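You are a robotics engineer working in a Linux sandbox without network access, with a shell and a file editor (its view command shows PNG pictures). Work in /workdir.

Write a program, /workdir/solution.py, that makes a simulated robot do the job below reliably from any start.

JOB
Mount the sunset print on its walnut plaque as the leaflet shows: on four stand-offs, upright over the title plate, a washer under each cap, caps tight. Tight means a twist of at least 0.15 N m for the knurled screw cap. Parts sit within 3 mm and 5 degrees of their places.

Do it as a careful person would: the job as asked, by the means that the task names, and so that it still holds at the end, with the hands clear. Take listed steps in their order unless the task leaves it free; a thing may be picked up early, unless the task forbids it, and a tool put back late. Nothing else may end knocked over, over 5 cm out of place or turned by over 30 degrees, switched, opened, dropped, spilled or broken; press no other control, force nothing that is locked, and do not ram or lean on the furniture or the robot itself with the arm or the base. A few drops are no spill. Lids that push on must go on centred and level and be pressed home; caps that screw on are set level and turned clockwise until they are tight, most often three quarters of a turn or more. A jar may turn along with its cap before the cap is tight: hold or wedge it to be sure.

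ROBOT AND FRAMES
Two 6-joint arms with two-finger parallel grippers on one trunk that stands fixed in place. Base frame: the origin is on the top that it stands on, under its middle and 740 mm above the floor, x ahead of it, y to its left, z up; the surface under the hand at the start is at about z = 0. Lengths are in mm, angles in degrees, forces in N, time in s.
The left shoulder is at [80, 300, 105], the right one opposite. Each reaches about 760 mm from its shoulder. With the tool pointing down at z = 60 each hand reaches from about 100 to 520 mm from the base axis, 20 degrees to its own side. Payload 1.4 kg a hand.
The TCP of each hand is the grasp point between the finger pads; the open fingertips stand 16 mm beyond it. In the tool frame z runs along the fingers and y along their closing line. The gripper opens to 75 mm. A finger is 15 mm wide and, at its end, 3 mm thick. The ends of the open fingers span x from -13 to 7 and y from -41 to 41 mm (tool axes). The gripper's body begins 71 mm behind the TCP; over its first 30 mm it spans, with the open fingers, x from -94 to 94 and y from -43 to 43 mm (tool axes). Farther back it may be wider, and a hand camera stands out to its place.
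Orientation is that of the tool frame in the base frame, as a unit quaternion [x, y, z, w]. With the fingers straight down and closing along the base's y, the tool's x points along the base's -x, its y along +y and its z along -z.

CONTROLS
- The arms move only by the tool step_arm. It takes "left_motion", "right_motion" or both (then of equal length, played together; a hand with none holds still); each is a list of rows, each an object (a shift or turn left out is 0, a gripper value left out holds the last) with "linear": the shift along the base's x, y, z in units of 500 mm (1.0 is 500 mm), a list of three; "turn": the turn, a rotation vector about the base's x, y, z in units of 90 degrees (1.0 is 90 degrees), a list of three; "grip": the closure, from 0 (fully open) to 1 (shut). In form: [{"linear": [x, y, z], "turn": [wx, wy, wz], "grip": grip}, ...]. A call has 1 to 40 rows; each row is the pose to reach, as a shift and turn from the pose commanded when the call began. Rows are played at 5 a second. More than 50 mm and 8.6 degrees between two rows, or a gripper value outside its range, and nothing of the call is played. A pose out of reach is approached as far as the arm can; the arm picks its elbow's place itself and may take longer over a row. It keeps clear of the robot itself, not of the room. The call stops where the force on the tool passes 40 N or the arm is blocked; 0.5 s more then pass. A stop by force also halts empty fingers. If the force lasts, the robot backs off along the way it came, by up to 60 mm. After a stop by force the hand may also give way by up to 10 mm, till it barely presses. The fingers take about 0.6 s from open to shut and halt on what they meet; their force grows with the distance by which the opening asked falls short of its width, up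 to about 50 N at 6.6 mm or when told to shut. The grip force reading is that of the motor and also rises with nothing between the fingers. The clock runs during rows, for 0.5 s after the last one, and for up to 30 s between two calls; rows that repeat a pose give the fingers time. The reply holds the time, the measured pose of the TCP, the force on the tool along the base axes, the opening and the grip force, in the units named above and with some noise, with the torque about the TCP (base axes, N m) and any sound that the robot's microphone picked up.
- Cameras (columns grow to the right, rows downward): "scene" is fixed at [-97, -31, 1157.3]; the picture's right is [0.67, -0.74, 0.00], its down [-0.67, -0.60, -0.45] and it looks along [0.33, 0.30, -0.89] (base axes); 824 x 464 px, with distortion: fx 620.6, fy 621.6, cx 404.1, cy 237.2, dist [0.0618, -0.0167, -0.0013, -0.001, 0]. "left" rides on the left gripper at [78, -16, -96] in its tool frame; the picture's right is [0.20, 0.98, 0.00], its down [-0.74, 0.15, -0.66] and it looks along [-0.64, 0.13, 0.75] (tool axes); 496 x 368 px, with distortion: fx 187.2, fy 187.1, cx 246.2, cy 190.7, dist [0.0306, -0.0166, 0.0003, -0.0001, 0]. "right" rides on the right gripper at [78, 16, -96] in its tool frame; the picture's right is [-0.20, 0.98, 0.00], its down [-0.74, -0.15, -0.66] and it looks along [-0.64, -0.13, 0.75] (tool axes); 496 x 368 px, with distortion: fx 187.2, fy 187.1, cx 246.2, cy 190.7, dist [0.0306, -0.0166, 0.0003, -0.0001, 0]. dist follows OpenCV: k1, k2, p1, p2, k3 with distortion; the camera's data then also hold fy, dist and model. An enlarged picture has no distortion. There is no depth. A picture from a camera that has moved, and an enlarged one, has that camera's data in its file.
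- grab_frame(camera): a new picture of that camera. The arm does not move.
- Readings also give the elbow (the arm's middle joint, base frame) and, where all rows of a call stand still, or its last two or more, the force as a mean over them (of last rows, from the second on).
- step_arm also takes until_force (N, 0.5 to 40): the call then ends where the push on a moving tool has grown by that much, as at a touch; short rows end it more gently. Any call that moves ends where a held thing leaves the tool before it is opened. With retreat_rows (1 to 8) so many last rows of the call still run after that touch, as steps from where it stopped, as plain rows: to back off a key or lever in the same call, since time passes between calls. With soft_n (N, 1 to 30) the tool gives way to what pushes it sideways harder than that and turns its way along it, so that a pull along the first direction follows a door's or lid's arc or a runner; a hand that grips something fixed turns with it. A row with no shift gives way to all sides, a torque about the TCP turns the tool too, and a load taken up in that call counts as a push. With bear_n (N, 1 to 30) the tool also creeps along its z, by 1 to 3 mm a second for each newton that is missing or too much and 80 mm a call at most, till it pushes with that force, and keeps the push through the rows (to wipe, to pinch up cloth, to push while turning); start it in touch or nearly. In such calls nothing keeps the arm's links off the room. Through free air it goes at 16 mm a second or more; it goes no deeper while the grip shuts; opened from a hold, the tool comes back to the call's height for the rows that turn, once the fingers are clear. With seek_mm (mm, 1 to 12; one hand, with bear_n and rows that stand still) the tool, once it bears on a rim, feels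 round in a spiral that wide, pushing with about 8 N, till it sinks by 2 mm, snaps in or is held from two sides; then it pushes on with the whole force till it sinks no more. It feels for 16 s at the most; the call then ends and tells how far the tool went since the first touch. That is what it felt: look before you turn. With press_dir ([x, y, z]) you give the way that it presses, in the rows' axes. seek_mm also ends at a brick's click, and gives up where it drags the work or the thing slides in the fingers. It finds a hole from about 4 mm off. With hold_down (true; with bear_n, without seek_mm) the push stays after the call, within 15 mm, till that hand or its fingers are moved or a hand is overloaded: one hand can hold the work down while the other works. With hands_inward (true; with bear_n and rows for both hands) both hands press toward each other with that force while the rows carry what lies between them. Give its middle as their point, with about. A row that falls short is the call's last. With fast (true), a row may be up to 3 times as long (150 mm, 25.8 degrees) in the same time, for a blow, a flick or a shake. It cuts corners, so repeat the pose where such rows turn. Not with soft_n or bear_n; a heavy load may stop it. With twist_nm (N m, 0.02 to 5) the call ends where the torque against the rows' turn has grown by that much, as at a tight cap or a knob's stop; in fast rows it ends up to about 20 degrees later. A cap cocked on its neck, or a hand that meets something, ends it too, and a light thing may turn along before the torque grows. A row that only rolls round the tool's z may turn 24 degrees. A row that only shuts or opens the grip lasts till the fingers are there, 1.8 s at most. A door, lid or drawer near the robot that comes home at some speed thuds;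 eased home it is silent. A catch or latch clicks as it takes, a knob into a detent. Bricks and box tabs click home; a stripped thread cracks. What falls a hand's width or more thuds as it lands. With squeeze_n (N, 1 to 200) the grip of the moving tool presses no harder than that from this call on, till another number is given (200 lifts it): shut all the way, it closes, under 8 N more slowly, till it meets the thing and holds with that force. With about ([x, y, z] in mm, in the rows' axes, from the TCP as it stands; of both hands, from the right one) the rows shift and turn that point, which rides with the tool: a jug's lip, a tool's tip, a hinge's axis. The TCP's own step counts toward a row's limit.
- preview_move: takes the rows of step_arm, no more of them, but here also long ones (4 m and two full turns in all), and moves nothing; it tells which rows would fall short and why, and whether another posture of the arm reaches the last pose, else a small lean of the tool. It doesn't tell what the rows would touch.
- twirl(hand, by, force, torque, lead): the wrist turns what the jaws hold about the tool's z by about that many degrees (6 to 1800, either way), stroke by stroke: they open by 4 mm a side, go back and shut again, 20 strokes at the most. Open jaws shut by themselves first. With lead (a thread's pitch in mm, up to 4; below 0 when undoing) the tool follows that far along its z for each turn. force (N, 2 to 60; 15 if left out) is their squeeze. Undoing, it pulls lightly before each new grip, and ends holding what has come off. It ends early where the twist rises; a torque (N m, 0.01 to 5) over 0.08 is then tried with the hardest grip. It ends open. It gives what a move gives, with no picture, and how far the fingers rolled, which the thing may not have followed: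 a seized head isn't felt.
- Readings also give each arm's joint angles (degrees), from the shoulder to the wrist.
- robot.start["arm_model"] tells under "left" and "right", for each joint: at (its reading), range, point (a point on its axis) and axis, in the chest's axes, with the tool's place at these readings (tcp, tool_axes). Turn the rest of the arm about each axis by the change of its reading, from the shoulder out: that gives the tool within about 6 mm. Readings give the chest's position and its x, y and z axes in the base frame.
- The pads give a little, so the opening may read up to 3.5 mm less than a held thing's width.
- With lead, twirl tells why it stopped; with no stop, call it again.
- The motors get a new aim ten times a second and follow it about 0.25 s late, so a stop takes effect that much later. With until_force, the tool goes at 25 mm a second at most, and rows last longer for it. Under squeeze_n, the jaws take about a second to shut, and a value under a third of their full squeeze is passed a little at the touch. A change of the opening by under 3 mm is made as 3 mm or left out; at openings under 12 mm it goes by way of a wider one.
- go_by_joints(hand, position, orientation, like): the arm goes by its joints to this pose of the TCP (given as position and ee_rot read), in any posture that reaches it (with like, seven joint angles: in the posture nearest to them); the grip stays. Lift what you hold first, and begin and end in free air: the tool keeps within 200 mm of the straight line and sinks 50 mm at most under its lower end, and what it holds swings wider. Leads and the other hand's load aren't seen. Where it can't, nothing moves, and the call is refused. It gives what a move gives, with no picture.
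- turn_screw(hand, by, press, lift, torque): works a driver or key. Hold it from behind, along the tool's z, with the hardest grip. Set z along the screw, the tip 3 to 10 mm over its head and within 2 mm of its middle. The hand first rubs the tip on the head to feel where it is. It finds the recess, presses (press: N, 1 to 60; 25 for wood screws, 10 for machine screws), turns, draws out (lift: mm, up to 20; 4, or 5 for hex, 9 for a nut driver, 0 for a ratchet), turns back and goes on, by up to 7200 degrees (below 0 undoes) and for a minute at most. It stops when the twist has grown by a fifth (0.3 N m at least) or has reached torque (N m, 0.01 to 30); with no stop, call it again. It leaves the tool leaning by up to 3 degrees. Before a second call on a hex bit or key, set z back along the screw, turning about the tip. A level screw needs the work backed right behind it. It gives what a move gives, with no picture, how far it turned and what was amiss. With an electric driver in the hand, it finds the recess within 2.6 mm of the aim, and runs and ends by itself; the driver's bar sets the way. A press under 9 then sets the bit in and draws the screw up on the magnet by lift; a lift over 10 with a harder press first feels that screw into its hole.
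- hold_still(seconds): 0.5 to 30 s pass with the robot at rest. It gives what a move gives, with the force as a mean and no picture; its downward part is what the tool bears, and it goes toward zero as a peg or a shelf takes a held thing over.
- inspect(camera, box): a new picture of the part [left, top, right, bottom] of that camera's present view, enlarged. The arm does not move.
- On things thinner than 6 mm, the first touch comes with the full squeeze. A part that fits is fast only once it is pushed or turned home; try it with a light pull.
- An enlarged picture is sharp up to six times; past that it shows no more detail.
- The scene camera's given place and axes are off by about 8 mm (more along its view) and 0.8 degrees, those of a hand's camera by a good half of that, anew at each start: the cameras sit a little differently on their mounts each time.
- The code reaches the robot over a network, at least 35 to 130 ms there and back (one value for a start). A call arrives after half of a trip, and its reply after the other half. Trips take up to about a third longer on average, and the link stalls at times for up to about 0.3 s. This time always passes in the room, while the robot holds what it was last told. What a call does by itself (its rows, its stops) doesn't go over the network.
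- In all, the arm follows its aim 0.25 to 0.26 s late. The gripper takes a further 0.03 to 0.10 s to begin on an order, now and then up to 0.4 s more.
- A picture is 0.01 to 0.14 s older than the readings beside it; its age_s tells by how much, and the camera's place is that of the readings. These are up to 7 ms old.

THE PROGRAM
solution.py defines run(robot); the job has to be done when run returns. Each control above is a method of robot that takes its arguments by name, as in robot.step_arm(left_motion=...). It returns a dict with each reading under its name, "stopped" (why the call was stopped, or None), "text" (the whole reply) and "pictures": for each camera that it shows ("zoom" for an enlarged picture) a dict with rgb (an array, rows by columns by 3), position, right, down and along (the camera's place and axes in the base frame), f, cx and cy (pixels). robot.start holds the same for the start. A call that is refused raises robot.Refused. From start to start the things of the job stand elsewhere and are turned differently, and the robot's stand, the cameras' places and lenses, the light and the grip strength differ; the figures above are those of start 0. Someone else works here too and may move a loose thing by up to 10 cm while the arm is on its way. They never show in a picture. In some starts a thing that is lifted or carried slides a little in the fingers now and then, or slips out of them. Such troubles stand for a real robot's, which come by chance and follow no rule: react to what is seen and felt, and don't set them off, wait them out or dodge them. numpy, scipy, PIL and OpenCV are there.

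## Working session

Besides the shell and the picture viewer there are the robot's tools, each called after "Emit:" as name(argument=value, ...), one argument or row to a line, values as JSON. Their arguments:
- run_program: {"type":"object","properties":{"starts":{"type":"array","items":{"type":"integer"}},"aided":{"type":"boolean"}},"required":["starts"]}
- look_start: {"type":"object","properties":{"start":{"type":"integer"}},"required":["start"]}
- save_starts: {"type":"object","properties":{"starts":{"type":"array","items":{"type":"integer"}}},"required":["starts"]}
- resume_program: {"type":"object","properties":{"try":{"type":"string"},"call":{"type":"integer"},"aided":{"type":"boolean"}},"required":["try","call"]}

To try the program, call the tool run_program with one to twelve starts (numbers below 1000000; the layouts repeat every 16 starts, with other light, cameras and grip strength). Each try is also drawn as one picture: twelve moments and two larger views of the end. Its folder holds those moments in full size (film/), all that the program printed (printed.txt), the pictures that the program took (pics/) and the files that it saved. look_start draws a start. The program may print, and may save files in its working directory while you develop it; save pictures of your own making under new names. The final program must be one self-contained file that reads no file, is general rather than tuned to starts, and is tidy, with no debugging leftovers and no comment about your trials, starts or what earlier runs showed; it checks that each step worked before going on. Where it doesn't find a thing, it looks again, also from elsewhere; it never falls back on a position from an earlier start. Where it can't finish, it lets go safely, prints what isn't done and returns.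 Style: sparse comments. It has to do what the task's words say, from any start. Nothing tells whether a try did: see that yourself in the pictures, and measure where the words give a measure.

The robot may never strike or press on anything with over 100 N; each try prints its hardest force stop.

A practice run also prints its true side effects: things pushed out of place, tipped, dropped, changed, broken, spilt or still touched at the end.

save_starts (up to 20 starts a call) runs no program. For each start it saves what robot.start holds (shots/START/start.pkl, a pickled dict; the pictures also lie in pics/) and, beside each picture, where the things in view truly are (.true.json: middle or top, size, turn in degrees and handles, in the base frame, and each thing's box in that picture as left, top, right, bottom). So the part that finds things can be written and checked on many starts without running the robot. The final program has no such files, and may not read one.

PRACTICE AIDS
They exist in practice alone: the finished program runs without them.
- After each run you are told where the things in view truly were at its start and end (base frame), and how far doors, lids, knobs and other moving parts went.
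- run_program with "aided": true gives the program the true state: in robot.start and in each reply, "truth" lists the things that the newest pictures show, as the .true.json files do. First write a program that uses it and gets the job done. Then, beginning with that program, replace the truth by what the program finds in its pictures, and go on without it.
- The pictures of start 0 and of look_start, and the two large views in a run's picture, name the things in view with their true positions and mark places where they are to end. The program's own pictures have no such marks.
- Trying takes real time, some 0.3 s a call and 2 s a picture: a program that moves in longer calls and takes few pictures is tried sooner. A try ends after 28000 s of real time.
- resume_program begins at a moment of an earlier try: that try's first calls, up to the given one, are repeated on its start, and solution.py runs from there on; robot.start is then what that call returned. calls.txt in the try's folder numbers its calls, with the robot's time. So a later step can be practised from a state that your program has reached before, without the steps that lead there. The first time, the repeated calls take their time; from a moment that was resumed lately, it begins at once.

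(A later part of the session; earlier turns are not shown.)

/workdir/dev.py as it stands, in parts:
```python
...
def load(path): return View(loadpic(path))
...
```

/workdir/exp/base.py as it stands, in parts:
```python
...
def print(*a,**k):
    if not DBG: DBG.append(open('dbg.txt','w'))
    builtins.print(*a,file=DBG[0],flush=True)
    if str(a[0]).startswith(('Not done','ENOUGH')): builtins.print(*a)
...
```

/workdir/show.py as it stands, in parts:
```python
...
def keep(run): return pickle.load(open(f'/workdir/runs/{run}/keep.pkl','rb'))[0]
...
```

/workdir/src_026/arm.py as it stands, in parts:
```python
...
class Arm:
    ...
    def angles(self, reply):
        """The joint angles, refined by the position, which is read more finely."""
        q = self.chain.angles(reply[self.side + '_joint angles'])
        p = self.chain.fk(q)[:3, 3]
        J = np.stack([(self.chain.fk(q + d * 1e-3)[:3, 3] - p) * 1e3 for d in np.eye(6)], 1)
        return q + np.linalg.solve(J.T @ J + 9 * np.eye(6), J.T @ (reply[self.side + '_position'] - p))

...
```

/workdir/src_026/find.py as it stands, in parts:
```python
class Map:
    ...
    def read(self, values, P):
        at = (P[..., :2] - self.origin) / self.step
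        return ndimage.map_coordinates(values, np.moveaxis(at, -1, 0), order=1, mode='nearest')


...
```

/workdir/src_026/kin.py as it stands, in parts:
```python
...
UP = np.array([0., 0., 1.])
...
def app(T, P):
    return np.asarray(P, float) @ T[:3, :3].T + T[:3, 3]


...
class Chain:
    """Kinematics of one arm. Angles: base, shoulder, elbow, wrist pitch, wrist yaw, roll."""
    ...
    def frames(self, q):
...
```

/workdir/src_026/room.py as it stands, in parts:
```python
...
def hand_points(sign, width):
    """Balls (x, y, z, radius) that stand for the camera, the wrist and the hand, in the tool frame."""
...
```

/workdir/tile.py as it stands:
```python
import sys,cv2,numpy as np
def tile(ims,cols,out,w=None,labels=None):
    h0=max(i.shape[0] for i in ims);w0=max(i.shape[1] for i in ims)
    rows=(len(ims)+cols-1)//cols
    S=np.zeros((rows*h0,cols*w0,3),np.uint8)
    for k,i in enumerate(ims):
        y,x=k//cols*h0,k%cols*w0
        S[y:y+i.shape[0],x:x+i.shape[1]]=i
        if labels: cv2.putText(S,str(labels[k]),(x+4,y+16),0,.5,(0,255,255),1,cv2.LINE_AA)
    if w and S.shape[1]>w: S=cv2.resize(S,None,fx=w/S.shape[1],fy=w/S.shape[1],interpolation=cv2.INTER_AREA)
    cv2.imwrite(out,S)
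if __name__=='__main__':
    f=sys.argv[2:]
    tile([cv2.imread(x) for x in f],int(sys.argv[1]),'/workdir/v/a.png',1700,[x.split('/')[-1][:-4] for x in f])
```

```bash
cd /workdir && sed -n 186,345p runs/026_start67/dbg.txt | cut -c1-170 | grep -vE "stroke|twist|held|plaque|miss" | head -110; cat t2.py; cat src/kin.py | sed -n 60,124p
```

```text
  check 0.88 60 z 41.7 [ 0.15 -0.52  0.19 -0.07  0.1   0.  ]
== Caps call 473 cpu 39 real 15.4
pick cap left [165.06 264.9    6.  ] 0.7 of 4
  seen cap 0.96 [-0.55  1.87  0.63] [ 0.02 -0.02  1.  ]
  ! 477 step_arm None ["left hand out of reach, approached as far as the arm can: row 3 (row 3: the arm would meet the robot's body; short by 5.0 mm and 1.0 degrees)"]
  ! 479 step_arm None ["left hand out of reach, approached as far as the arm can: row 1 (row 1: the arm would meet the robot's body; short by 7.0 mm and 1.0 degrees)"]
  ! 481 step_arm None ["left hand out of reach, approached as far as the arm can: row 1 (row 1: the arm would meet the robot's body; short by 7.0 mm and 2.0 degrees)"]
  ! 483 step_arm None ["left hand out of reach, approached as far as the arm can: row 1 (row 1: the arm would meet the robot's body; short by 10.0 mm and 2.0 degrees)"]
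  ! 485 step_arm None ["left hand out of reach, approached as far as the arm can: row 1 (row 1: the arm would meet the robot's body; short by 10.0 mm and 2.0 degrees)"]
  ! 487 step_arm None ["left hand out of reach, approached as far as the arm can: row 1 (row 1: the arm would meet the robot's body; short by 10.0 mm and 2.0 degrees)"]
  ! 489 step_arm None ["left hand out of reach, approached as far as the arm can: row 1 (row 1: the arm would meet the robot's body; short by 10.0 mm and 1.0 degrees)"]
SETBACK a pose is out of reach ['step', 'pick', 'slide', 'follow', 'play']
pick cap left [293.68 170.3    6.  ] 0.3 of 4
  seen cap 0.90 [ 1.56 -0.08 -0.16] [ 0.02 -0.02  1.  ]
  seen cap 0.90 [ 0.08  0.13 -0.48] [ 0.02 -0.02  1.  ]
  shut 20.2 [ 0.52 -0.06  0.85  0.11  0.08  0.05] [0.3 0.3 5.3]
seat 0 0 -0.8
  dip 3.4 [ 0.35 -0.57  2.63] [ 0.27  1.22  0.72 -0.38 -0.66  0.58] [-0.3 -1.5  4.6]
tighten 0 left 0.0 [540] 21
  check 0.85 68 z 51.2 [-1.36 -0.81 -1.38  0.38 -1.87  0.09]
  check 0.94 75 z 52.1 [-1.13 -0.67 -0.47  1.98 -1.43  0.09]
  check 0.94 75 z 49.7 [-1.29 -0.91 -0.79  0.93 -1.53  0.09]
  ! 594 step_arm stopped in row 9 (left hand): the torque grew by the amount asked; the commanded pose is now the measured one []
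  check 0.88 70 z 47.9 [-1.17 -0.81 -1.05  1.43 -1.41  0.15]
pick cap left [405.53 219.33   6.  ] 0.8 of 3
  seen cap 0.60 [-1.42  0.73  4.7 ] [-1.    0.01  0.09]
SETBACK the cap is not where it was ['step', 'pick', 'examine']
pick cap left [405.78 219.76   6.  ] 0.3 of 3
  seen cap 0.59 [-0.03  0.4   4.42] [0.33 0.05 0.94]
SETBACK the cap is not where it was ['step', 'pick', 'examine']
pick cap left [405.96 219.41   6.  ] 0.2 of 3
  seen cap 0.65 [-0.23  0.53  3.94] [0.34 0.04 0.94]
  seen cap 0.61 [ 0.66  0.02 -0.66] [0.34 0.06 0.94]
SETBACK the cap is not where it was ['step', 'pick', 'examine']
pick cap left [407.15 220.13   6.  ] 0.2 of 3
  seen cap 0.66 [-2.84  0.1   3.86] [-1.    0.    0.07]
  seen barrel 0.73 [-30.08  11.31   4.78] [ 0.64 -0.01  0.77]
pick cap left [323.07 226.94  14.  ] 1.7 of 2
  seen cap 0.86 [ 1.52 -0.3  -0.59] [-0.01  0.01  1.  ]
  shut 20.4 [-0.33 -0.17 -0.44 -0.06 -0.05  0.11] [-0.1  0.5  3.7]
seat 1 120 -0.7
  dip 4.1 [ 0.85 -0.74  4.06] [-0.26  1.35  0.29 -0.39  0.48 -0.7 ] [-1.1  0.7  3.9]
tighten 1 left 0.0 [510] 21
  check 0.94 75 z 50.4 [-1.51  0.42 -2.23  0.24 -2.37  0.  ]
  check 0.94 75 z 52.9 [-0.31 -0.03  0.29 -0.03 -1.31  0.14]
  check 0.94 75 z 50.6 [-0.41 -0.05  0.16  0.34 -1.71  0.04]
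  ! 741 step_arm stopped in row 10 (left hand): the torque grew by the amount asked; the commanded pose is now the measured one []
  check 0.94 75 z 48.9 [-0.35 -0.   -0.05  0.14 -1.45 -0.01]
pick cap left [164.51 266.78   6.63] 3.5 of 1
  ! 759 step_arm None ["left hand out of reach, approached as far as the arm can: row 16 (row 16: the arm would meet the robot's body; short by 4.0 mm and 1.0 degrees)"]
  seen cap 0.94 [-0.24 -0.   -0.27] [ 0.02 -0.02  1.  ]
  ! 763 step_arm None ["left hand out of reach, approached as far as the arm can: row 2 (row 2: the arm would meet the robot's body; short by 10.0 mm and 1.0 degrees)"]
  ! 765 step_arm None ["left hand out of reach, approached as far as the arm can: row 1 (row 1: the arm would meet the robot's body; short by 14.0 mm and 2.0 degrees)"]
  ! 767 step_arm None ["left hand out of reach, approached as far as the arm can: row 1 (row 1: the arm would meet the robot's body; short by 19.0 mm and 3.0 degrees)"]
  ! 769 step_arm None ["left hand out of reach, approached as far as the arm can: row 1 (row 1: the arm would meet the robot's body; short by 20.0 mm and 3.0 degrees)"]
  ! 771 step_arm None ["left hand out of reach, approached as far as the arm can: row 1 (row 1: the arm would meet the robot's body; short by 19.0 mm and 4.0 degrees)"]
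  ! 773 step_arm None ["left hand out of reach, approached as far as the arm can: row 1 (row 1: the arm would meet the robot's body; short by 18.0 mm and 4.0 degrees)"]
  ! 775 step_arm None ["left hand out of reach, approached as far as the arm can: row 1 (row 1: the arm would meet the robot's body; short by 5.0 mm and 1.0 degrees)"]
SETBACK a pose is out of reach ['step', 'pick', 'slide', 'follow', 'play']
pick cap left [164.27 266.77   6.36] 6.3 of 1
  seen cap 0.90 [ 0.02 -0.06 -0.03] [ 0.01 -0.01  1.  ]
  ! 782 step_arm None ["left hand out of reach, approached as far as the arm can: row 1 (row 1: the arm would meet the robot's body; short by 3.0 mm and 2.0 degrees)"]
  ! 784 step_arm None ["left hand out of reach, approached as far as the arm can: row 1 (row 1: the arm would meet the robot's body; short by 16.0 mm and 2.0 degrees)"]
  ! 786 step_arm None ["left hand out of reach, approached as far as the arm can: row 1 (row 1: the arm would meet the robot's body; short by 25.0 mm and 4.0 degrees)"]
  ! 788 step_arm None ["left hand out of reach, approached as far as the arm can: row 1 (row 1: the arm would meet the robot's body; short by 24.0 mm and 4.0 degrees)"]
  ! 790 step_arm None ["left hand out of reach, approached as far as the arm can: row 1 (row 1: the arm would meet the robot's body; short by 24.0 mm and 5.0 degrees)"]
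  ! 792 step_arm None ["left hand out of reach, approached as far as the arm can: row 1 (row 1: the arm would meet the robot's body; short by 25.0 mm and 5.0 degrees)"]
  ! 794 step_arm None ["left hand out of reach, approached as far as the arm can: row 1 (row 1: the arm would meet the robot's body; short by 12.0 mm and 2.0 degrees)"]
SETBACK a pose is out of reach ['step', 'pick', 'slide', 'follow', 'play']
pick cap left [164.29 266.71   6.33] 9.3 of 1
  seen cap 0.91 [0.38 0.19 0.  ] [ 0.02 -0.02  1.  ]
  seen cap 0.94 [-0.38 -0.06 -0.31] [ 0.02 -0.02  1.  ]
  ! 804 step_arm None ["left hand out of reach, approached as far as the arm can: row 4 (row 4: the arm would meet the robot's body; short by 5.0 mm and 1.0 degrees)"]
  ! 806 step_arm None ["left hand out of reach, approached as far as the arm can: row 1 (row 1: the arm would meet the robot's body; short by 9.0 mm and 4.0 degrees)"]
  ! 808 step_arm None ["left hand out of reach, approached as far as the arm can: row 1 (row 1: the arm would meet the robot's body; short by 13.0 mm and 5.0 degrees)"]
  ! 810 step_arm None ["left hand out of reach, approached as far as the arm can: row 1 (row 1: the arm would meet the robot's body; short by 11.0 mm and 5.0 degrees)"]
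  ! 812 step_arm None ["left hand out of reach, approached as far as the arm can: row 1 (row 1: the arm would meet the robot's body; short by 11.0 mm and 5.0 degrees)"]
  ! 814 step_arm None ["left hand out of reach, approached as far as the arm can: row 1 (row 1: the arm would meet the robot's body; short by 11.0 mm and 5.0 degrees)"]
  ! 816 step_arm None ["left hand out of reach, approached as far as the arm can: row 1 (row 1: the arm would meet the robot's body; short by 11.0 mm and 2.0 degrees)"]
  ! 818 step_arm None ["left hand out of reach, approached as far as the arm can: row 1 (row 1: the arm would meet the robot's body; short by 28.0 mm and 4.0 degrees)"]
  ! 820 step_arm None ["left hand out of reach, approached as far as the arm can: row 1 (row 1: the arm would meet the robot's body; short by 30.0 mm and 5.0 degrees)"]
SETBACK a pose is out of reach ['step', 'pick', 'slide', 'adjust', 'jog', 'play']
pick cap left [164.29 266.84   6.02] 12.3 of 1
  seen cap 0.97 [-0.16  0.14  0.27] [ 0.02 -0.01  1.  ]
  seen cap 0.94 [-0.39  0.   -0.29] [ 0.02 -0.02  1.  ]
  ! 839 step_arm None ["left hand out of reach, approached as far as the arm can: row 2 (row 2: the arm would meet the robot's body; short by 12.0 mm and 2.0 degrees)"]
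  ! 841 step_arm None ["left hand out of reach, approached as far as the arm can: row 1 (row 1: the arm would meet the robot's body; short by 18.0 mm and 3.0 degrees)"]
  ! 843 step_arm None ["left hand out of reach, approached as far as the arm can: row 1 (row 1: the arm would meet the robot's body; short by 24.0 mm and 4.0 degrees)"]
  ! 845 step_arm None ["left hand out of reach, approached as far as the arm can: row 1 (row 1: the arm would meet the robot's body; short by 24.0 mm and 4.0 degrees)"]
  ! 847 step_arm None ["left hand out of reach, approached as far as the arm can: row 1 (row 1: the arm would meet the robot's body; short by 23.0 mm and 4.0 degrees)"]
  ! 849 step_arm None ["left hand out of reach, approached as far as the arm can: row 1 (row 1: the arm would meet the robot's body; short by 23.0 mm and 3.0 degrees)"]
  ! 851 step_arm None ["left hand out of reach, approached as far as the arm can: row 1 (row 1: the arm would meet the robot's body; short by 13.0 mm and 1.0 degrees)"]
SETBACK a pose is out of reach ['step', 'pick', 'slide', 'follow', 'play']
pick cap left [163.73 266.98   6.  ] 15.3 of 1
  seen cap 0.90 [ 1.12 -0.47 -1.48] [ 0.02 -0.01  1.  ]
  seen cap 0.95 [-0.32  0.1   0.26] [ 0.02 -0.01  1.  ]
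  seen cap 0.90 [0.01 0.19 0.06] [ 0.01 -0.01  1.  ]
  ! 864 step_arm None ["left hand out of reach, approached as far as the arm can: row 2 (row 2: the arm would meet the robot's body; short by 9.0 mm and 0.0 degrees)"]
  ! 866 step_arm None ["left hand out of reach, approached as far as the arm can: row 1 (row 1: the arm would meet the robot's body; short by 15.0 mm and 0.0 degrees)"]
  ! 868 step_arm None ["left hand out of reach, approached as far as the arm can: row 1 (row 1: the arm would meet the robot's body; short by 19.0 mm and 0.0 degrees)"]
  ! 870 step_arm None ["left hand out of reach, approached as far as the arm can: row 1 (row 1: the arm would meet the robot's body; short by 21.0 mm and 1.0 degrees)"]
  ! 872 step_arm None ["left hand out of reach, approached as far as the arm can: row 1 (row 1: the arm would meet the robot's body; short by 19.0 mm and 1.0 degrees)"]
exec(open('dev.py').read())
import sys
run=sys.argv[1];a0,a1=int(sys.argv[2]),int(sys.argv[3])
L=pickle.load(open('runs/'+run+'/log.pkl','rb'));st=L[0]['out']
ch={s:Chain(s,st['arm_model'][s],st['chest position'][2]) for s in('left','right')}
cmd={s:ch[s].fk(ch[s].angles(st[s+'_joint angles'])) for s in ch}
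for n,e in enumerate(L):
    if e['name']!='step_arm' or not e['out']: continue
    for s in ch:
        if s+'_motion' in e['args']:
            w={'linear':[0,0,0],'turn':[0,0,0],**e['args'][s+'_motion'][-1]};cmd[s]=moved(cmd[s],np.r_[vec(*w['linear'])*500,vec(*w['turn'])*90]);q=ch[s].angles(e['out'][s+'_joint angles']);a=ch[s].ik(cmd[s])
            if a0<=n<=a1: print(n,s[0],len(e['args'][s+'_motion']),'step',(vec(*w['linear'])*500).round(1),(vec(*w['turn'])*90).round(1),w.get('grip') and round(w['grip'],2),'cmd-q',None if a is None else (a-q).round(1),'q',q.round(1),'F',e['out'][s+'_wrist_force'],'w',e['out'][s+'_width'],e['out']['stopped'],'OOR' if 'reach' in e['out']['text'] else '')
            if e['out']['stopped']: cmd[s]=ch[s].fk(q)
def app(T, P):
    return np.asarray(P, float) @ T[:3, :3].T + T[:3, 3]


def shifted(T, d):
    return pose(T[:3, :3], T[:3, 3] + d)


def heading(v):
    return math.degrees(math.atan2(v[1], v[0]))


def down(yaw, lean=0.):
    """Fingers down, the camera looking toward yaw; lean swings the fingertips that way."""
    return rz(yaw) @ ry(180. - lean)


class Chain:
    """Kinematics of one arm. Angles: base, shoulder, elbow, wrist pitch, wrist yaw, roll."""
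    SHOULDER, UPPER, FORE, DROP, WRIST = 20., 264., 245., 60., 74.
    HAND = vec(-44., 0., -166.3)

    def __init__(self, side, model, chest_z):
        self.sign = 1. if side == 'right' else -1.
        self.base = vec(*model['point'][0][:2], chest_z)
        lim = np.array([self.angles(r) for r in np.array(model['range']).T])
        self.lo, self.hi = lim.min(0), lim.max(0)

    def angles(self, j):
        return vec(self.sign * j[0], j[1], j[3], j[4], self.sign * (90. - j[5]), self.sign * j[6])

    def frames(self, q):
        R = rz(q[0])
        out = [pose(R, self.base)]
        for step, turn in (((self.SHOULDER, 0, 0), ry(q[1])), ((0, 0, self.UPPER), ry(q[2] - 90.)),
                           ((self.FORE, 0, self.DROP), ry(q[3])), ((self.WRIST, 0, 0), rz(q[4])),
                           ((0, 0, 0), rx(q[5]))):
            out.append(out[-1] @ pose(turn, step))
        return out + [out[-1] @ pose(ry(90.)) @ pose(p=-self.HAND)]

    def fk(self, q):
        return self.frames(q)[-1]

    def ik(self, T):
        w = app(T, self.HAND) - self.base
        a1 = heading(w)
        M = rz(-a1) @ T[:3, :3] @ ry(-90.)
        a5 = math.degrees(math.asin(np.clip(M[1, 0], -1, 1)))
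        pitch = math.degrees(math.atan2(-M[2, 0], M[0, 0]))
        a6 = math.degrees(math.atan2(-M[1, 2], M[1, 1]))
        r = math.hypot(w[0], w[1]) - self.SHOULDER - self.WRIST * math.cos(math.radians(pitch))
        h = w[2] + self.WRIST * math.sin(math.radians(pitch))
        d, fore = math.hypot(r, h), math.hypot(self.FORE, self.DROP)
        if not abs(self.UPPER - fore) + 1 < d < self.UPPER + fore - .01:
            return None
        a2 = math.degrees(math.atan2(r, h) - math.acos((self.UPPER ** 2 + d * d - fore ** 2) / (2 * self.UPPER * d)))
        bend = 180. - math.degrees(math.acos((self.UPPER ** 2 + fore ** 2 - d * d) / (2 * self.UPPER * fore)))
        a3 = bend + math.degrees(math.atan2(self.DROP, self.FORE))
        return vec(a1, a2, a3, wrap(pitch - a2 - a3 + 90.), a5, a6)

    def room(self, q):
        """Degrees left to the nearest joint limit or to the stretched elbow."""
        if q is None:
            return -99.
        return min((q - self.lo).min(), (self.hi - q).min(), (q[2] - 22.) / 2)
```

```bash
cd /workdir && cat > t7.py <<'E'
exec(open('dev.py').read())
import re
def own(ch,q,width,parts=False):
    hand=hand_points(ch.sign,round(width));F=np.array(ch.frames(q))
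    P=app(F[6],hand[:,:3]);base,shoulder,elbow,wrist=F[:4,:3,3]
    def off(P,a,b):
        s=np.clip(((P-a)*(b-a)).sum(-1)/((b-a)**2).sum(-1),0,1);return np.linalg.norm(P-a-s[...,None]*(b-a),axis=-1)
    u=off(P,shoulder,elbow)-47-hand[:,3];b=off(P,base-105*UP,base-30*UP)-45-hand[:,3];c=off(P[:2],wrist,elbow+60*F[2,:3,2])-52
    return u.min().round(),hand[u.argmin()].round(),b.min().round(),c.min().round()
rows=[]
for d in sorted(glob.glob('runs/02[456]_start*')):
    if not os.path.exists(d+'/log.pkl'): continue
    L=pickle.load(open(d+'/log.pkl','rb'));st=L[0]['out']
    if 'arm_model' not in st: continue
    ch={s:Chain(s,st['arm_model'][s],st['chest position'][2]) for s in('left','right')};last=-9;low=[]
    for n,e in enumerate(L):
        if e['name']!='step_arm' or not e['out']: continue
        for s in ch:
            if s+'_motion' in e['args']:
                q=ch[s].angles(e['out'][s+'_joint angles']);w=e['out'][s+'_width']
                if 'meet the robot' in e['out']['text']:
                    if n-last>4: print(d[5:],n,s[0],q.round(),round(w),own(ch[s],q,w),re.findall(r'short by ([\d.]+)',e['out']['text']))
                    last=n
                elif n-last>6:
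                    o=own(ch[s],q,w)
                    if min(o[0],o[2],o[3])<8: low.append((min(o[0],o[2],o[3]),n,q.round(),round(w),o))
    for l in sorted(low,key=lambda l:l[0])[:2]: print('   ok',d[5:],*l[1:])
E
python3 t7.py
```

```text
   ok 024_start42 113 [-20. -20. 137.  73.  -6. -15.] 40 (np.float64(6.0), array([  80.,  -16., -100.,   16.]), np.float64(31.0), np.float64(105.0))
   ok 024_start42 120 [ -7.  -7. 143.  63. -10. -16.] 40 (np.float64(7.0), array([  80.,  -16., -100.,   16.]), np.float64(25.0), np.float64(113.0))
   ok 025_start48 52 [-15. -28. 144.  65.   1. -29.] 39 (np.float64(6.0), array([ 11.,  46., -62.,   0.]), np.float64(32.0), np.float64(120.0))
   ok 025_start48 53 [-15. -27. 148.  59.   1. -28.] 39 (np.float64(7.0), array([ 11.,  46., -62.,   0.]), np.float64(26.0), np.float64(122.0))
   ok 025_start58 78 [ -8. -12. 136.  76. -10. -18.] 40 (np.float64(7.0), array([  9.,  32., -30.,   0.]), np.float64(23.0), np.float64(100.0))
   ok 026_start64 153 [ 91.   0. 147.  42. -79.  10.] 21 (np.float64(5.0), array([  76.,  -16., -114.,   18.]), np.float64(37.0), np.float64(106.0))
   ok 026_start64 103 [-16. -26. 148.  59.   1. -25.] 40 (np.float64(7.0), array([  80.,  -16., -100.,   16.]), np.float64(29.0), np.float64(122.0))
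026_start67 477 l [  3. -32. 146.  68.   1. -70.] 40 (np.float64(3.0), array([ -7.,  46., -62.,   0.]), np.float64(32.0), np.float64(124.0)) ['5.0']
026_start67 759 l [  4. -32. 141.  73.   1. -68.] 40 (np.float64(9.0), array([ -7.,  46., -62.,   0.]), np.float64(40.0), np.float64(123.0)) ['4.0']
026_start67 782 l [  2. -32. 142.  72.   1. -66.] 40 (np.float64(6.0), array([ -7.,  46., -62.,   0.]), np.float64(36.0), np.float64(124.0)) ['3.0']
026_start67 804 l [  3. -32. 146.  70.   1. -76.] 40 (np.float64(4.0), array([-26.,  46., -62.,   0.]), np.float64(33.0), np.float64(124.0)) ['5.0']
026_start67 839 l [  4. -32. 143.  72.   1. -71.] 40 (np.float64(4.0), array([ -7.,  46., -62.,   0.]), np.float64(35.0), np.float64(124.0)) ['12.0']
026_start67 864 l [  3. -32. 143.  72.   1. -71.] 40 (np.float64(5.0), array([ -7.,  46., -62.,   0.]), np.float64(35.0), np.float64(124.0)) ['9.0']
026_start67 883 l [  4. -33. 142.  74.   1. -74.] 40 (np.float64(8.0), array([ -7.,  46., -62.,   0.]), np.float64(39.0), np.float64(124.0)) ['1.0']
026_start67 893 l [  4. -32. 143.  72.   1. -70.] 40 (np.float64(5.0), array([ -7.,  46., -62.,   0.]), np.float64(36.0), np.float64(124.0)) ['12.0']
026_start67 912 l [  3. -32. 143.  72.   1. -69.] 40 (np.float64(5.0), array([ -7.,  46., -62.,   0.]), np.float64(36.0), np.float64(124.0)) ['14.0']
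   ok 026_start67 836 [  4. -33. 142.  73.   1. -71.] 40 (np.float64(6.0), array([ -7.,  46., -62.,   0.]), np.float64(37.0), np.float64(124.0))
   ok 026_start67 858 [  4. -34. 142.  75.   1. -81.] 40 (np.float64(6.0), array([-26.,  46., -62.,   0.]), np.float64(37.0), np.float64(124.0))
026_start69 98 l [ -0. -32. 143.  73.  -1. -77.] 40 (np.float64(5.0), array([-26.,  46., -62.,   0.]), np.float64(35.0), np.float64(122.0)) ['6.0']
   ok 026_start69 159 [ -4. -26. 143.  67.  -1. -53.] 39 (np.float64(3.0), array([ 11.,  46., -62.,   0.]), np.float64(32.0), np.float64(122.0))
   ok 026_start69 160 [ -4. -24. 147.  61.  -1. -54.] 39 (np.float64(5.0), array([ 11.,  46., -62.,   0.]), np.float64(26.0), np.float64(122.0))
026_start70 205 l [ -9. -12. 135.  59.  -1.  20.] 40 (np.float64(4.0), array([  80.,  -16., -100.,   16.]), np.float64(43.0), np.float64(120.0)) ['3.0']
   ok 026_start74 79 [-17. -17. 146.  61.  -6. -16.] 40 (np.float64(-2.0), array([  80.,  -16., -100.,   16.]), np.float64(30.0), np.float64(116.0))
   ok 026_start74 80 [-17. -16. 146.  61.  -6. -16.] 20 (np.float64(-2.0), array([  80.,  -16., -100.,   16.]), np.float64(31.0), np.float64(116.0))
026_start78 610 l [ -4.  -5. 132.  82.  -9. -16.] 40 (np.float64(4.0), array([ 7., 24.,  0.,  0.]), np.float64(16.0), np.float64(93.0)) ['7.0']
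```

```bash
cd /workdir && sed -n 340,356p runs/026_start78/dbg.txt | cut -c1-200; python3 t2.py 026_start78 600 612 | cut -c1-230; echo; sed -n 120,176p runs/026_start70/dbg.txt | cut -c1-200; sed -n 120,130p runs/026_start73/dbg.txt
```

```text
  stroke True True w 20.1 turned 38 of 1399 [0. 0. 0. 0. 0. 0.] [0.3 1.2 1.8] [-0.08  0.19 -0.27] [ 0.28 -0.14  0.65]
   twist 2 0.4 0.07
   twist 4 0.5 0.34
   twist 6 2.0 0.40
    plaque (np.float64(0.97), 136) [-0.15 -0.28  0.  ] [ 0.66  0.69 -0.83  0.03 -0.21 -0.14]
  check 0.95 76 z 48.4 [-0.48  0.37 -0.64  0.46 -1.5   0.01]
pick cap left [136.18 252.52   6.  ] 6.7 of 1
  seen cap 0.97 [ 0.48  0.63 -3.82] [0.   0.02 1.  ]
SETBACK no clear path ['step', 'pick', 'travel']
  ! 610 step_arm None ["left hand out of reach, approached as far as the arm can: row 3 (row 3: the arm would meet the robot's body; short by 7.0 mm and 0.0 degrees)"]
pick cap left [136.67 253.15   2.18] 9.3 of 1
SETBACK no clear path ['step', 'pick', 'travel']
pick cap left [136.67 253.15   2.18] 12.3 of 1
SETBACK no clear path ['step', 'pick', 'travel']
pick cap left [136.67 253.15   2.18] 15.3 of 1
SETBACK no clear path ['step', 'pick', 'travel']
pick cap left [136.67 253.15   2.18] 18.3 of 1
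600 l 3 step [0. 0. 0.] [0. 0. 0.] 0.47 cmd-q [-0.5  0.8 -1.3 -0.7  0.8  2.1] q [ 55.7  -3.5 121.6  58.1   1.5 -50.4] F [-2.3, -1.9, -1.6] w 40.3 None 
602 l 8 step [-4.9 -3.3  2.7] [-1.  -2.3 43.8] None cmd-q [-0.6  0.9 -1.1  0.5  1.4  0.5] q [ 58.6 -10.3 127.   59.4   1.5 -90. ] F [3.0, 2.1, 1.3] w 40.3 None 
605 l 5 step [ 5.   7.2 39.3] [ 1.7 -1.  -0.6] None cmd-q [-0.5  0.9 -3.1  0.5  1.5  1.3] q [ 58.4 -11.4 121.   66.5   1.4 -90.3] F [0.6, 0.0, -2.3] w 40.3 None 
606 l 27 step [ -91.1 -227.6  -44.5] [ -41.2   12.6 -133.8] 0.47 cmd-q [ 1.3 -0.3  0.1  1.1 -0.1  4.5] q [ -4.8  -3.1 135.6  75.9  -8.6 -15.5] F [1.1, 0.5, 0.7] w 40.3 None 
609 l 3 step [0. 0. 0.] [0. 0. 0.] 0.46 cmd-q [ 1.3 -0.3  0.1  1.1 -0.1  4.5] q [ -4.8  -3.1 135.6  75.9  -8.6 -15.5] F [0.1, 0.4, 0.8] w 40.3 None 
610 l 6 step [ 7.9  1.4 39. ] [ 0.  -2.6  1. ] None cmd-q [ 1.9 -2.6 -3.8  4.8  0.   4.4] q [ -4.4  -5.4 132.3  81.5  -8.6 -15.5] F [-0.1, -0.3, -1.9] w 40.3 None OOR
612 l 17 step [-46.5 291.9 107. ] [ 17.8 -32.5  -1.4] 0.46 cmd-q [ 1.1  3.  -6.   4.1 -3.1  4.4] q [75.  -9.8 97.5 80.1  0.1 60.2] F [1.8, 0.6, 1.7] w 40.3 None 

    plaque (np.float64(0.9), 200) [0.02 0.06 0.  ] [-0.2   0.22 -0.42 -0.11 -0.24 -0.3 ]
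    held 0.88 0.88 [-0.05  0.85 11.99] -0.7
    miss [-0.14  0.17 -3.82]
  dip 3.9 [0.53 0.26 3.82] [-0.27  1.49 -0.08 -0.03 -0.71  0.5 ] [0.3 0.3 0.7]
  check 0.90 61 z 41.1 [-1.28 -0.62 -0.37  0.43  0.68 -0.  ]
pick washer left [212.16 285.16  18.5 ] 1.6 of 2
  seen washer 0.94 [0.38 1.12 0.41] [-0.01  0.01  1.  ]
  ! 205 step_arm None ["left hand out of reach, approached as far as the arm can: row 3 (row 3: the arm would meet the robot's body; short by 3.0 mm and 0.0 degrees)"]
  ! 207 step_arm None ["left hand out of reach, approached as far as the arm can: row 1 (row 1: the arm would meet the robot's body; short by 8.0 mm and 1.0 degrees)"]
  ! 209 step_arm None ["left hand out of reach, approached as far as the arm can: row 1 (row 1: the arm would meet the robot's body; short by 10.0 mm and 1.0 degrees)"]
  ! 211 step_arm None ["left hand out of reach, approached as far as the arm can: row 1 (row 1: the arm would meet the robot's body; short by 12.0 mm and 1.0 degrees)"]
  ! 213 step_arm None ["left hand out of reach, approached as far as the arm can: row 1 (row 1: the arm would meet the robot's body; short by 13.0 mm and 2.0 degrees)"]
  ! 215 step_arm None ["left hand out of reach, approached as far as the arm can: row 1 (row 1: the arm would meet the robot's body; short by 16.0 mm and 2.0 degrees)"]
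  shut 0.0 [-0.4   0.87  5.58  0.15 -0.1  -0.21] [ 0.1  0.  -0.4]
SETBACK the fingers missed the washer ['step', 'pick']
pick washer left [211.74 180.77  18.5 ] 1.5 of 2
  seen washer 0.91 [1.29 0.9  0.44] [-0.    0.01  1.  ]
  seen washer 0.90 [ 0.04  0.24 -0.11] [-0.    0.01  1.  ]
  seen washer 0.94 [ 0.04 -0.18 -0.1 ] [-0.    0.01  1.  ]
  shut 19.9 [ 0.33 -0.5  -0.09  0.    0.01  0.04] [-0.5 -1.   5.5]
seat 1 105 -0.2
    plaque (np.float64(0.95), 249) [-0.24 -0.05  0.  ] [ 0.81  0.26  0.33  0.05 -0.52  0.04]
    held 0.84 0.84 [ 0.62  0.84 12.98] -0.3
    miss [-1.67 -4.49 18.15]
    plaque (np.float64(0.95), 230) [0.   0.06 0.  ] [ 0.82 -0.01  0.3   0.   -0.47 -0.04]
    held 0.80 0.80 [ 0.58  0.79 13.01] -0.2
    miss [ 0.14 -0.36  4.28]
    plaque (np.float64(0.9), 196) [-0.04 -0.04  0.  ] [ 0.83  0.01  0.43 -0.06 -0.45 -0.04]
    held 0.80 0.80 [ 0.74  0.77 12.83] -0.2
    miss [ 0.76  0.08 -5.49]
  dip 5.8 [0.2  1.   5.49] [ 0.2   0.85  0.59 -0.35 -0.72  0.47] [0.  0.3 2.8]
  check 0.87 59 z 42.1 [-0.39 -1.09  0.58  0.15  0.1  -0.  ]
pick washer left [212.53 286.28  18.91] 5.5 of 1
  seen washer 0.90 [ 0.28 -3.07  3.78] [ 0.05 -0.03  1.  ]
  shut 18.5 [-0.72  0.03 -0.58  0.09  0.21  0.49] [2.2 1.1 1.1]
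seat 3 285 -1.7
    plaque (np.float64(0.91), 294) [-0.04  0.02  0.  ] [-0.11  0.08 -0.2  -0.01 -0.13 -0.13]
    held 0.75 0.75 [-0.63  0.91 15.01] -0.8
    miss [ 0.36 -0.02 14.7 ]
    plaque (np.float64(0.88), 249) [-0.24  0.01  0.  ] [ 0.31  0.22  0.05  0.05 -0.12 -0.16]
    held 0.84 0.84 [-0.7   0.89 15.1 ] -0.7
    miss [0.41 0.48 3.72]
    plaque (np.float64(0.93), 265) [-0.   -0.03  0.  ] [ 0.35  0.2  -0.11  0.1  -0.05 -0.13]
    held 0.90 0.90 [-0.67  0.89 15.05] -0.7
    miss [-0.09 -0.24  2.95]
    plaque (np.float64(0.9), 225) [-0.13 -0.01  0.  ] [ 0.43  0.22 -0.1   0.09 -0.01 -0.12]
    held 0.90 0.90 [-0.46  0.92 14.81] -0.8
    miss [-0.18 -0.01 -1.11]
  dip 1.4 [0.3  0.1  1.11] [ 0.16  1.46  0.18 -0.18 -0.66 -0.55] [-0.7 -0.2  0.9]
  ! 289 step_arm stopped in row 6 (left hand): the held thing left the tool; the commanded pose is now the measured one []
SETBACK stopped in row 6 (left hand): the held thing left the tool; the commanded pose is now the measured one ['step', 'seat', 'line_up', 'adjust', 'jog', 'play']
search 1
search 2
SETBACK no washer can be seen and reached ['step', 'pick']
search 3
SETBACK no washer can be seen and reached ['step', 'pick']
search 4
== Hardware call 197 cpu 30 real 6.7
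pick washer left [260.15 185.71  18.5 ] 1.7 of 4
  seen washer 0.85 [4.95 1.1  0.32] [-0. -0.  1.]
  seen washer 0.94 [-2.12 -1.45  4.12] [-0.    0.02  1.  ]
  shut 18.4 [-0.63 -0.01 -0.51  0.11  0.26 -0.15] [ 0.  -0.8  3.9]
  ! 207 step_arm stopped in row 3 (left hand): the held thing left the tool; the commanded pose is now the measured one []
SETBACK stopped in row 3 (left hand): the held thing left the tool; the commanded pose is now the measured one ['step', 'pick', 'rise', 'follow', 'play']
search 1
pick washer left [262.76 190.4   18.5 ] 1.5 of 4
  seen washer 0.90 [ 1.25 -1.55  1.18] [-0.01  0.    1.  ]
  shut 19.4 [-0.82  0.36 -0.53 -0.15  0.2   0.14] [1.4 0.4 4. ]
```

```bash
cd /workdir && sed -n 100,215p runs/026_start68/dbg.txt | cut -c1-170
```

```text
== Hardware call 186 cpu 34 real 6.9
pick washer right [ 264.16 -210.56   18.5 ] 1.8 of 4
  seen washer 0.88 [ 1.11 -0.23 -0.11] [0.   0.01 1.  ]
  seen washer 0.91 [-0.11  0.12  0.08] [0.   0.01 1.  ]
  seen washer 0.91 [0.02 0.32 0.37] [0.   0.01 1.  ]
  shut 18.3 [-0.47 -0.18  0.43  0.32  0.12 -0.32] [-0.5 -0.8  4.9]
seat 2 120 11.2
    plaque (np.float64(0.79), 123) [0.65 0.11 0.  ] [-1.09  0.02 -0.92  0.28 -0.5  -0.35]
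    held 0.98 0.98 [-0.45  0.42 13.23] 11.0
    miss [-2.67 -4.86 15.45]
    plaque (np.float64(0.75), 99) [-0.01 -0.07  0.  ] [-1.02  0.18 -1.08  0.28 -0.57 -0.37]
    held 1.00 1.00 [-0.44  0.41 13.23] 11.0
    miss [0.35 0.56 4.96]
    plaque (np.float64(0.83), 108) [0.21 0.07 0.  ] [-1.03  0.19 -1.13  0.29 -0.57 -0.4 ]
    held 0.98 0.98 [-0.46  0.39 13.25] 11.0
    miss [-0.14  0.09  4.97]
    plaque (np.float64(0.79), 95) [-0.02  0.02  0.  ] [-0.97  0.18 -1.21  0.31 -0.56 -0.41]
    held 1.00 1.00 [-0.32  0.39 13.01] 10.8
    miss [-0.47 -0.06 -1.9 ]
  dip 2.0 [0.73 0.36 1.9 ] [-0.02  1.82  0.55 -0.67  0.77  0.33] [ 1.  -0.1  5.4]
    plaque (np.float64(0.75), 100) [ 0.23 -0.2   0.  ] [-1.26  0.34 -1.21  0.3  -0.51 -0.33]
    held 0.96 0.96 [-0.42  0.39 13.05] 10.9
    miss [-0.75  1.92  3.75]
    plaque (np.float64(0.81), 106) [ 0.16 -0.08  0.  ] [-1.36  0.39 -1.2   0.32 -0.52 -0.3 ]
    held 0.96 0.96 [-0.41  0.42 13.06] 10.9
    miss [-0.59  1.69  4.01]
    plaque (np.float64(0.8), 97) [ 0.01 -0.14  0.  ] [-1.31  0.46 -1.18  0.35 -0.53 -0.31]
    held 0.98 0.98 [-0.43  0.38 12.97] 10.8
    miss [-0.86  2.05 -2.35]
  dip 2.4 [ 1.18 -1.69  2.35] [-0.43  1.47 -0.3   0.09  0.65  0.44] [-2.8 -2.  -0.4]
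    plaque (np.float64(0.78), 95) [ 0.02 -0.03  0.  ] [-1.28  0.47 -1.2   0.37 -0.53 -0.31]
    held 0.98 0.98 [-0.45  0.37 12.96] 10.8
    miss [-0.85  2.11 -2.36]
  dip 2.3 [ 1.17 -1.74  2.36] [-0.43  1.66 -0.3   0.09  0.65  0.44] [-2.4 -0.4  2.2]
    plaque (np.float64(0.73), 98) [0.25 0.03 0.  ] [-1.35  0.42 -1.34  0.43 -0.56 -0.29]
    held 0.98 0.98 [-0.49  0.38 13.01] 10.8
    miss [-0.79  1.52  1.25]
    plaque (np.float64(0.72), 94) [0.34 0.05 0.  ] [-1.43  0.41 -1.31  0.46 -0.55 -0.31]
    held 0.96 0.96 [-0.38  0.4  12.8 ] 10.7
    miss [-0.59  1.95 -2.33]
  dip 2.5 [ 0.91 -1.6   2.33] [-0.32  1.68  0.16 -0.37  0.89 -0.41] [-1.8  0.2  4.7]
    plaque (np.float64(0.74), 97) [ 0.09 -0.04  0.  ] [-1.43  0.43 -1.33  0.48 -0.54 -0.31]
    held 0.98 0.98 [-0.4   0.38 12.83] 10.7
    miss [-0.69  2.06 -2.37]
  dip 2.3 [ 1.01 -1.7   2.37] [-0.32  1.62  0.16 -0.37  0.89 -0.41] [-2.  -1.2  4.6]
    plaque (np.float64(0.8), 106) [-0.23 -0.14  0.  ] [-1.08  0.5  -1.2   0.44 -0.49 -0.25]
    held 1.00 1.00 [-0.42  0.4  12.82] 10.7
    miss [0.03 2.27 3.62]
    plaque (np.float64(0.79), 96) [-0.15  0.15  0.  ] [-0.71  0.24 -1.41  0.42 -0.51 -0.24]
    held 1.00 1.00 [-0.44  0.37 12.85] 10.7
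    miss [-0.21  1.8  -0.06]
    plaque (np.float64(0.79), 95) [ 0.1  -0.09  0.  ] [-0.73  0.3  -1.31  0.46 -0.51 -0.25]
    held 0.98 0.98 [-0.4   0.39 12.77] 10.6
    miss [-0.19  1.75 -2.46]
  dip 2.6 [ 0.53 -1.38  2.46] [-0.28  1.45 -0.08 -0.21  1.07 -0.55] [-2.  -2.7  1.5]
    plaque (np.float64(0.78), 94) [0.19 0.02 0.  ] [-0.78  0.29 -1.25  0.47 -0.49 -0.24]
    held 0.98 0.98 [-0.36  0.38 12.74] 10.6
    miss [-0.14  1.87 -2.49]
  dip 2.5 [ 0.48 -1.49  2.49] [-0.27  1.76 -0.1  -0.13  1.08 -0.55] [-1.6 -1.1  4.3]
SETBACK the washer does not go on the stud ['step', 'seat']
seat 2 120 10.6
    plaque (np.float64(0.73), 122) [0.22 0.26 0.  ] [-0.85  0.02 -1.29  0.4  -0.6  -0.21]
    held 0.94 0.94 [-0.42  0.39 12.78] 10.6
    miss [-1.69 -2.   21.28]
    plaque (np.float64(0.76), 102) [-0.06 -0.01  0.  ] [-0.57  0.08 -1.48  0.4  -0.59 -0.25]
    held 0.94 0.94 [-0.36  0.41 12.74] 10.6
    miss [-0.32  2.7   1.27]
    plaque (np.float64(0.72), 101) [0.05 0.05 0.  ] [-0.53  0.06 -1.39  0.41 -0.6  -0.27]
    held 1.00 1.00 [-0.39  0.4  12.77] 10.7
    miss [-1.05  2.23  2.37]
    plaque (np.float64(0.74), 94) [-0.14  0.03  0.  ] [-0.44  0.05 -1.39  0.43 -0.59 -0.29]
    held 0.98 0.98 [-0.39  0.36 12.67] 10.6
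    miss [-1.46  2.13 -2.28]
  dip 2.3 [ 1.76 -1.78  2.28] [-0.01  1.61  0.09 -0.48  0.89  0.29] [-0.3 -1.2  4.1]
    plaque (np.float64(0.75), 94) [-0.04  0.    0.  ] [-0.41  0.04 -1.36  0.45 -0.58 -0.29]
    held 0.96 0.96 [-0.43  0.36 12.72] 10.6
    miss [-1.41  2.18 -2.36]
  dip 2.3 [ 1.73 -1.82  2.36] [-0.01  1.76  0.09 -0.47  0.89  0.29] [-0.7 -0.8  4.2]
    plaque (np.float64(0.77), 102) [-0.07 -0.23  0.  ] [-0.47  0.19 -1.15  0.41 -0.51 -0.19]
    held 0.98 0.98 [-0.38  0.41 12.64] 10.6
    miss [-0.82  2.12  3.76]
    plaque (np.float64(0.79), 95) [ 0.11 -0.11  0.  ] [-0.51  0.25 -1.17  0.43 -0.49 -0.19]
    held 0.96 0.96 [-0.48  0.35 12.68] 10.6
    miss [-1.07  2.67 -2.47]
  dip 2.4 [ 1.4  -2.29  2.47] [-0.53  1.51 -0.67  0.36  0.96  0.31] [-2.4 -1.4  1.2]
    plaque (np.float64(0.77), 93) [ 0.17 -0.13  0.  ] [-0.53  0.3  -1.16  0.44 -0.47 -0.2 ]
    held 0.98 0.98 [-0.46  0.36 12.64] 10.6
    miss [-1.06  2.71 -2.53]
  dip 2.6 [ 1.4  -2.32  2.53] [-0.5   1.56 -0.65  0.33  0.98  0.41] [-1.4 -0.7  0.7]
    plaque (np.float64(0.73), 98) [0.17 0.12 0.  ] [-0.62  0.16 -1.5   0.44 -0.5  -0.16]
    held 0.94 0.94 [-0.47  0.4  12.65] 10.6
    miss [-0.83  2.49  0.66]
    plaque (np.float64(0.73), 93) [0.14 0.03 0.  ] [-0.68  0.15 -1.47  0.47 -0.52 -0.15]
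    held 0.94 0.94 [-0.4   0.41 12.54] 10.6
    miss [-0.8   2.58 -2.52]
  dip 2.6 [ 1.14 -2.2   2.52] [-0.42  1.5   0.56 -0.71  0.72 -0.49] [-1.9 -0.4  4.4]
    plaque (np.float64(0.73), 93) [ 0.07 -0.01  0.  ] [-0.69  0.15 -1.45  0.48 -0.52 -0.15]
    held 0.94 0.94 [-0.4   0.41 12.53] 10.6
    miss [-0.8   2.58 -2.49]
  dip 2.5 [ 1.13 -2.2   2.49] [-0.42  1.53  0.57 -0.7   0.72 -0.49] [-0.9 -0.7  4.3]
    plaque (np.float64(0.75), 99) [-0.17 -0.3   0.  ] [-0.59  0.33 -1.12  0.47 -0.47 -0.09]
    held 0.96 0.96 [-0.5   0.38 12.63] 10.6
    miss [-0.63  2.8   2.74]
    plaque (np.float64(0.76), 92) [0.22 0.07 0.  ] [-0.64  0.32 -1.16  0.46 -0.47 -0.1 ]
    held 0.94 0.94 [-0.54  0.36 12.59] 10.7
    miss [-0.89  3.02 -2.57]
  dip 2.6 [ 1.24 -2.63  2.57] [-0.26  1.37 -0.69  0.3   0.72  0.48] [-3.4 -3.1  1.1]
    plaque (np.float64(0.75), 91) [-0.19  0.19  0.  ] [-0.53  0.25 -1.14  0.45 -0.47 -0.12]
    held 0.94 0.94 [-0.5   0.38 12.55] 10.7
    miss [-1.08  3.19 -2.57]
  dip 2.6 [ 1.43 -2.8   2.57] [-0.35  1.55 -0.59  0.22  0.72  0.38] [-2.1 -2.6  2.1]
SETBACK the washer does not go on the stud ['step', 'seat']
seat 2 120 10.7
    plaque (np.float64(0.76), 125) [0.02 0.1  0.  ] [-0.54  0.19 -1.05  0.35 -0.53 -0.1 ]
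    held 0.94 0.94 [-0.58  0.37 12.64] 10.7
    miss [-2.96 -2.22 17.89]
```

```bash
cd /workdir && cat show.py; python3 - <<'E'
import pickle
K,T=pickle.load(open('runs/026_start68/keep.pkl','rb')) if 0 else (None,None)
E
python3 - <<'E'
exec(open('/workdir/dev.py').read())
K,T=pickle.load(open('/workdir/runs/026_start68/keep.pkl','rb'))
print([(i,k['tag'],k['call']) for i,k in enumerate(K) if 186<k['call']<300])
print([(i,k['tag'],k['call']) for i,k in enumerate(K) if 980<k['call']<1100])
E
```

```text
import sys
exec(open('/workdir/dev.py').read())
def keep(run): return pickle.load(open(f'/workdir/runs/{run}/keep.pkl','rb'))[0]
def pic(k,z=1.5):
    v=unstash(k);t=k['tag']
    K={'barrel':BARREL,'washer':WASHER,'cap':CAP}
    im=None
    if t in('examine','check','cap'): im=draw(v,k['T'],K[k['kind']].model,z)
    if t=='sight':
        im=draw(v,k['plaque'],lambda e,w:plaque_model(e,w,k['stack'],k['mounted']),z) if k['plaque'] is not None else draw(v,np.eye(4),lambda e,w:[],z)
        w=v.bare();w.T=k['lens'];im=draw(w,k['H'],K[k['kind']].model,z,im,(0,0,255))
    if t=='lost': im=draw(v,k['plaque'],lambda e,w:plaque_model(e,w,k['stack'],k['mounted']),z)
    if t in('sheet','seated'):
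        im=draw(v,k['P'],print_model,z)
        if k['plaque'] is not None: im=draw(v,k['plaque'],lambda e,w:plaque_model(e,w,k['stack'],False),z,im,(0,0,255))
    if im is None: im=draw(v,np.eye(4),lambda e,w:[],z)
    return im
if __name__=='__main__':
    Ks=[k for k in keep(sys.argv[1]) if k['tag'] in sys.argv[2].split(',')]
    print([(i,k['call']) for i,k in enumerate(Ks)])
    if len(sys.argv)>3:
        idx=eval('np.r_['+sys.argv[3]+']');cols=int(sys.argv[4]) if len(sys.argv)>4 else 3
        tile([pic(Ks[i]) for i in idx],cols,'/workdir/v/a.png',1700,[f"{i} {Ks[i]['tag']} {Ks[i]['call']}" for i in idx])
[(29, 'examine', 189), (30, 'examine', 192), (31, 'examine', 195), (32, 'sight', 202), (33, 'sight', 206), (34, 'sight', 209), (35, 'sight', 212), (36, 'sight', 218), (37, 'sight', 222), (38, 'sight', 225), (39, 'sight', 228), (40, 'sight', 236), (41, 'sight', 239), (42, 'sight', 242), (43, 'sight', 251), (44, 'sight', 261), (45, 'sight', 264), (46, 'sight', 267), (47, 'sight', 272), (48, 'sight', 280), (49, 'sight', 284), (50, 'sight', 287), (51, 'sight', 290), (52, 'sight', 298)]
[(156, 'check', 981), (157, 'examine', 985), (158, 'examine', 988), (159, 'sight', 995), (160, 'sight', 1009), (161, 'sight', 1012), (162, 'sight', 1015), (163, 'sight', 1030), (164, 'sight', 1038), (165, 'sight', 1042), (166, 'sight', 1045), (167, 'sight', 1048), (168, 'sight', 1067), (169, 'sight', 1070), (170, 'sight', 1073), (171, 'sight', 1092)]
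```

```bash
cd /workdir && python3 show.py 026_start68 sight >/tmp/o; python3 - <<'E'
s=open('/tmp/o').read();L=eval(s);print([x for x in L if 200<x[1]<245 or 990<x[1]<1050])
E
```

```text
[(16, 202), (17, 206), (18, 209), (19, 212), (20, 218), (21, 222), (22, 225), (23, 228), (24, 236), (25, 239), (26, 242), (102, 995), (103, 1009), (104, 1012), (105, 1015), (106, 1030), (107, 1038), (108, 1042), (109, 1045), (110, 1048)]
```

```bash
cd /workdir && python3 show.py 026_start68 sight 18,19,22,103,104,108 3 >/dev/null; sed -n 545,615p runs/026_start68/dbg.txt | cut -c1-150 | grep -vE "plaque|held"
```

```text
  check 0.90 72 z 47.4 [-1.05 -0.21 -1.62  1.68 -1.73  0.02]
pick cap right [ 338.85 -407.18    6.  ] 5.5 of 1
  seen barrel 0.05 [ -7.27 -16.01   6.21] [-0.11  0.66  0.74]
SETBACK the cap is not where it was ['step', 'pick', 'examine']
pick cap right [ 340.25 -438.02    9.5 ] 1.0 of 1
  seen cap 0.91 [ 0.7   4.85 -3.63] [-0.01 -0.08  1.  ]
  shut 20.4 [ 0.68 -0.4  -1.28  0.27  0.14 -0.24] [0.8 2.3 5.1]
seat 3 165 -4.3
    miss [ 0.13 -2.73 13.75]
    miss [ 0.12 -0.42  4.49]
    miss [-0.11 -0.41 -0.91]
  dip 1.2 [0.16 0.53 0.91] [ 0.28  1.38  0.01 -0.3   0.51  0.54] [-2.3 -6.3  1.2]
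    miss [ 0.01 -0.23 -0.9 ]
  dip 0.9 [0.04 0.34 0.9 ] [ 0.24  1.91  0.06 -0.23  0.58  0.44] [-3.  -4.   2.5]
    miss [-1.11  1.28  4.27]
    miss [-0.91  0.47  3.73]
    miss [ 0.04 -0.29  2.84]
    miss [ 0.11 -0.3  -1.09]
  dip 1.3 [-0.05  0.43  1.09] [-0.01  1.9   0.06 -0.22 -0.94  0.61] [-3.1 -1.9  2.5]
    miss [ 0.42 -0.42 -1.08]
  dip 1.3 [-0.36  0.55  1.08] [ 0.04  2.27  0.05 -0.21 -0.93  0.61] [-2.  -4.8  2.2]
    miss [-0.06  0.17  5.56]
    miss [-0.43  0.52 -0.99]
  dip 1.6 [ 0.48 -0.4   0.99] [-0.11  2.18 -0.5   0.17  0.86 -0.62] [-2.7 -5.9  1.8]
    miss [-0.11  0.42 -1.08]
  dip 1.4 [ 0.17 -0.29  1.08] [-0.    2.65 -0.18 -0.09  0.85 -0.63] [-2.  -3.4  3.7]
    miss [ 0.07 -0.26  4.44]
    miss [-1.83  1.28  5.1 ]
    miss [-0.24  0.74  3.37]
    miss [ 0.22  0.44 -0.9 ]
  dip 1.3 [-0.17 -0.33  0.9 ] [ 0.15  1.97 -0.32  0.12 -0.91 -0.42] [-1.5 -3.8  0. ]
    miss [ 0.31  0.58 -0.88]
  dip 1.0 [-0.27 -0.47  0.88] [ 0.14  2.3  -0.3   0.18 -0.91 -0.43] [-1.6 -2.   2.1]
SETBACK the cap does not go on the stud ['step', 'seat']
seat 3 165 -5.8
```

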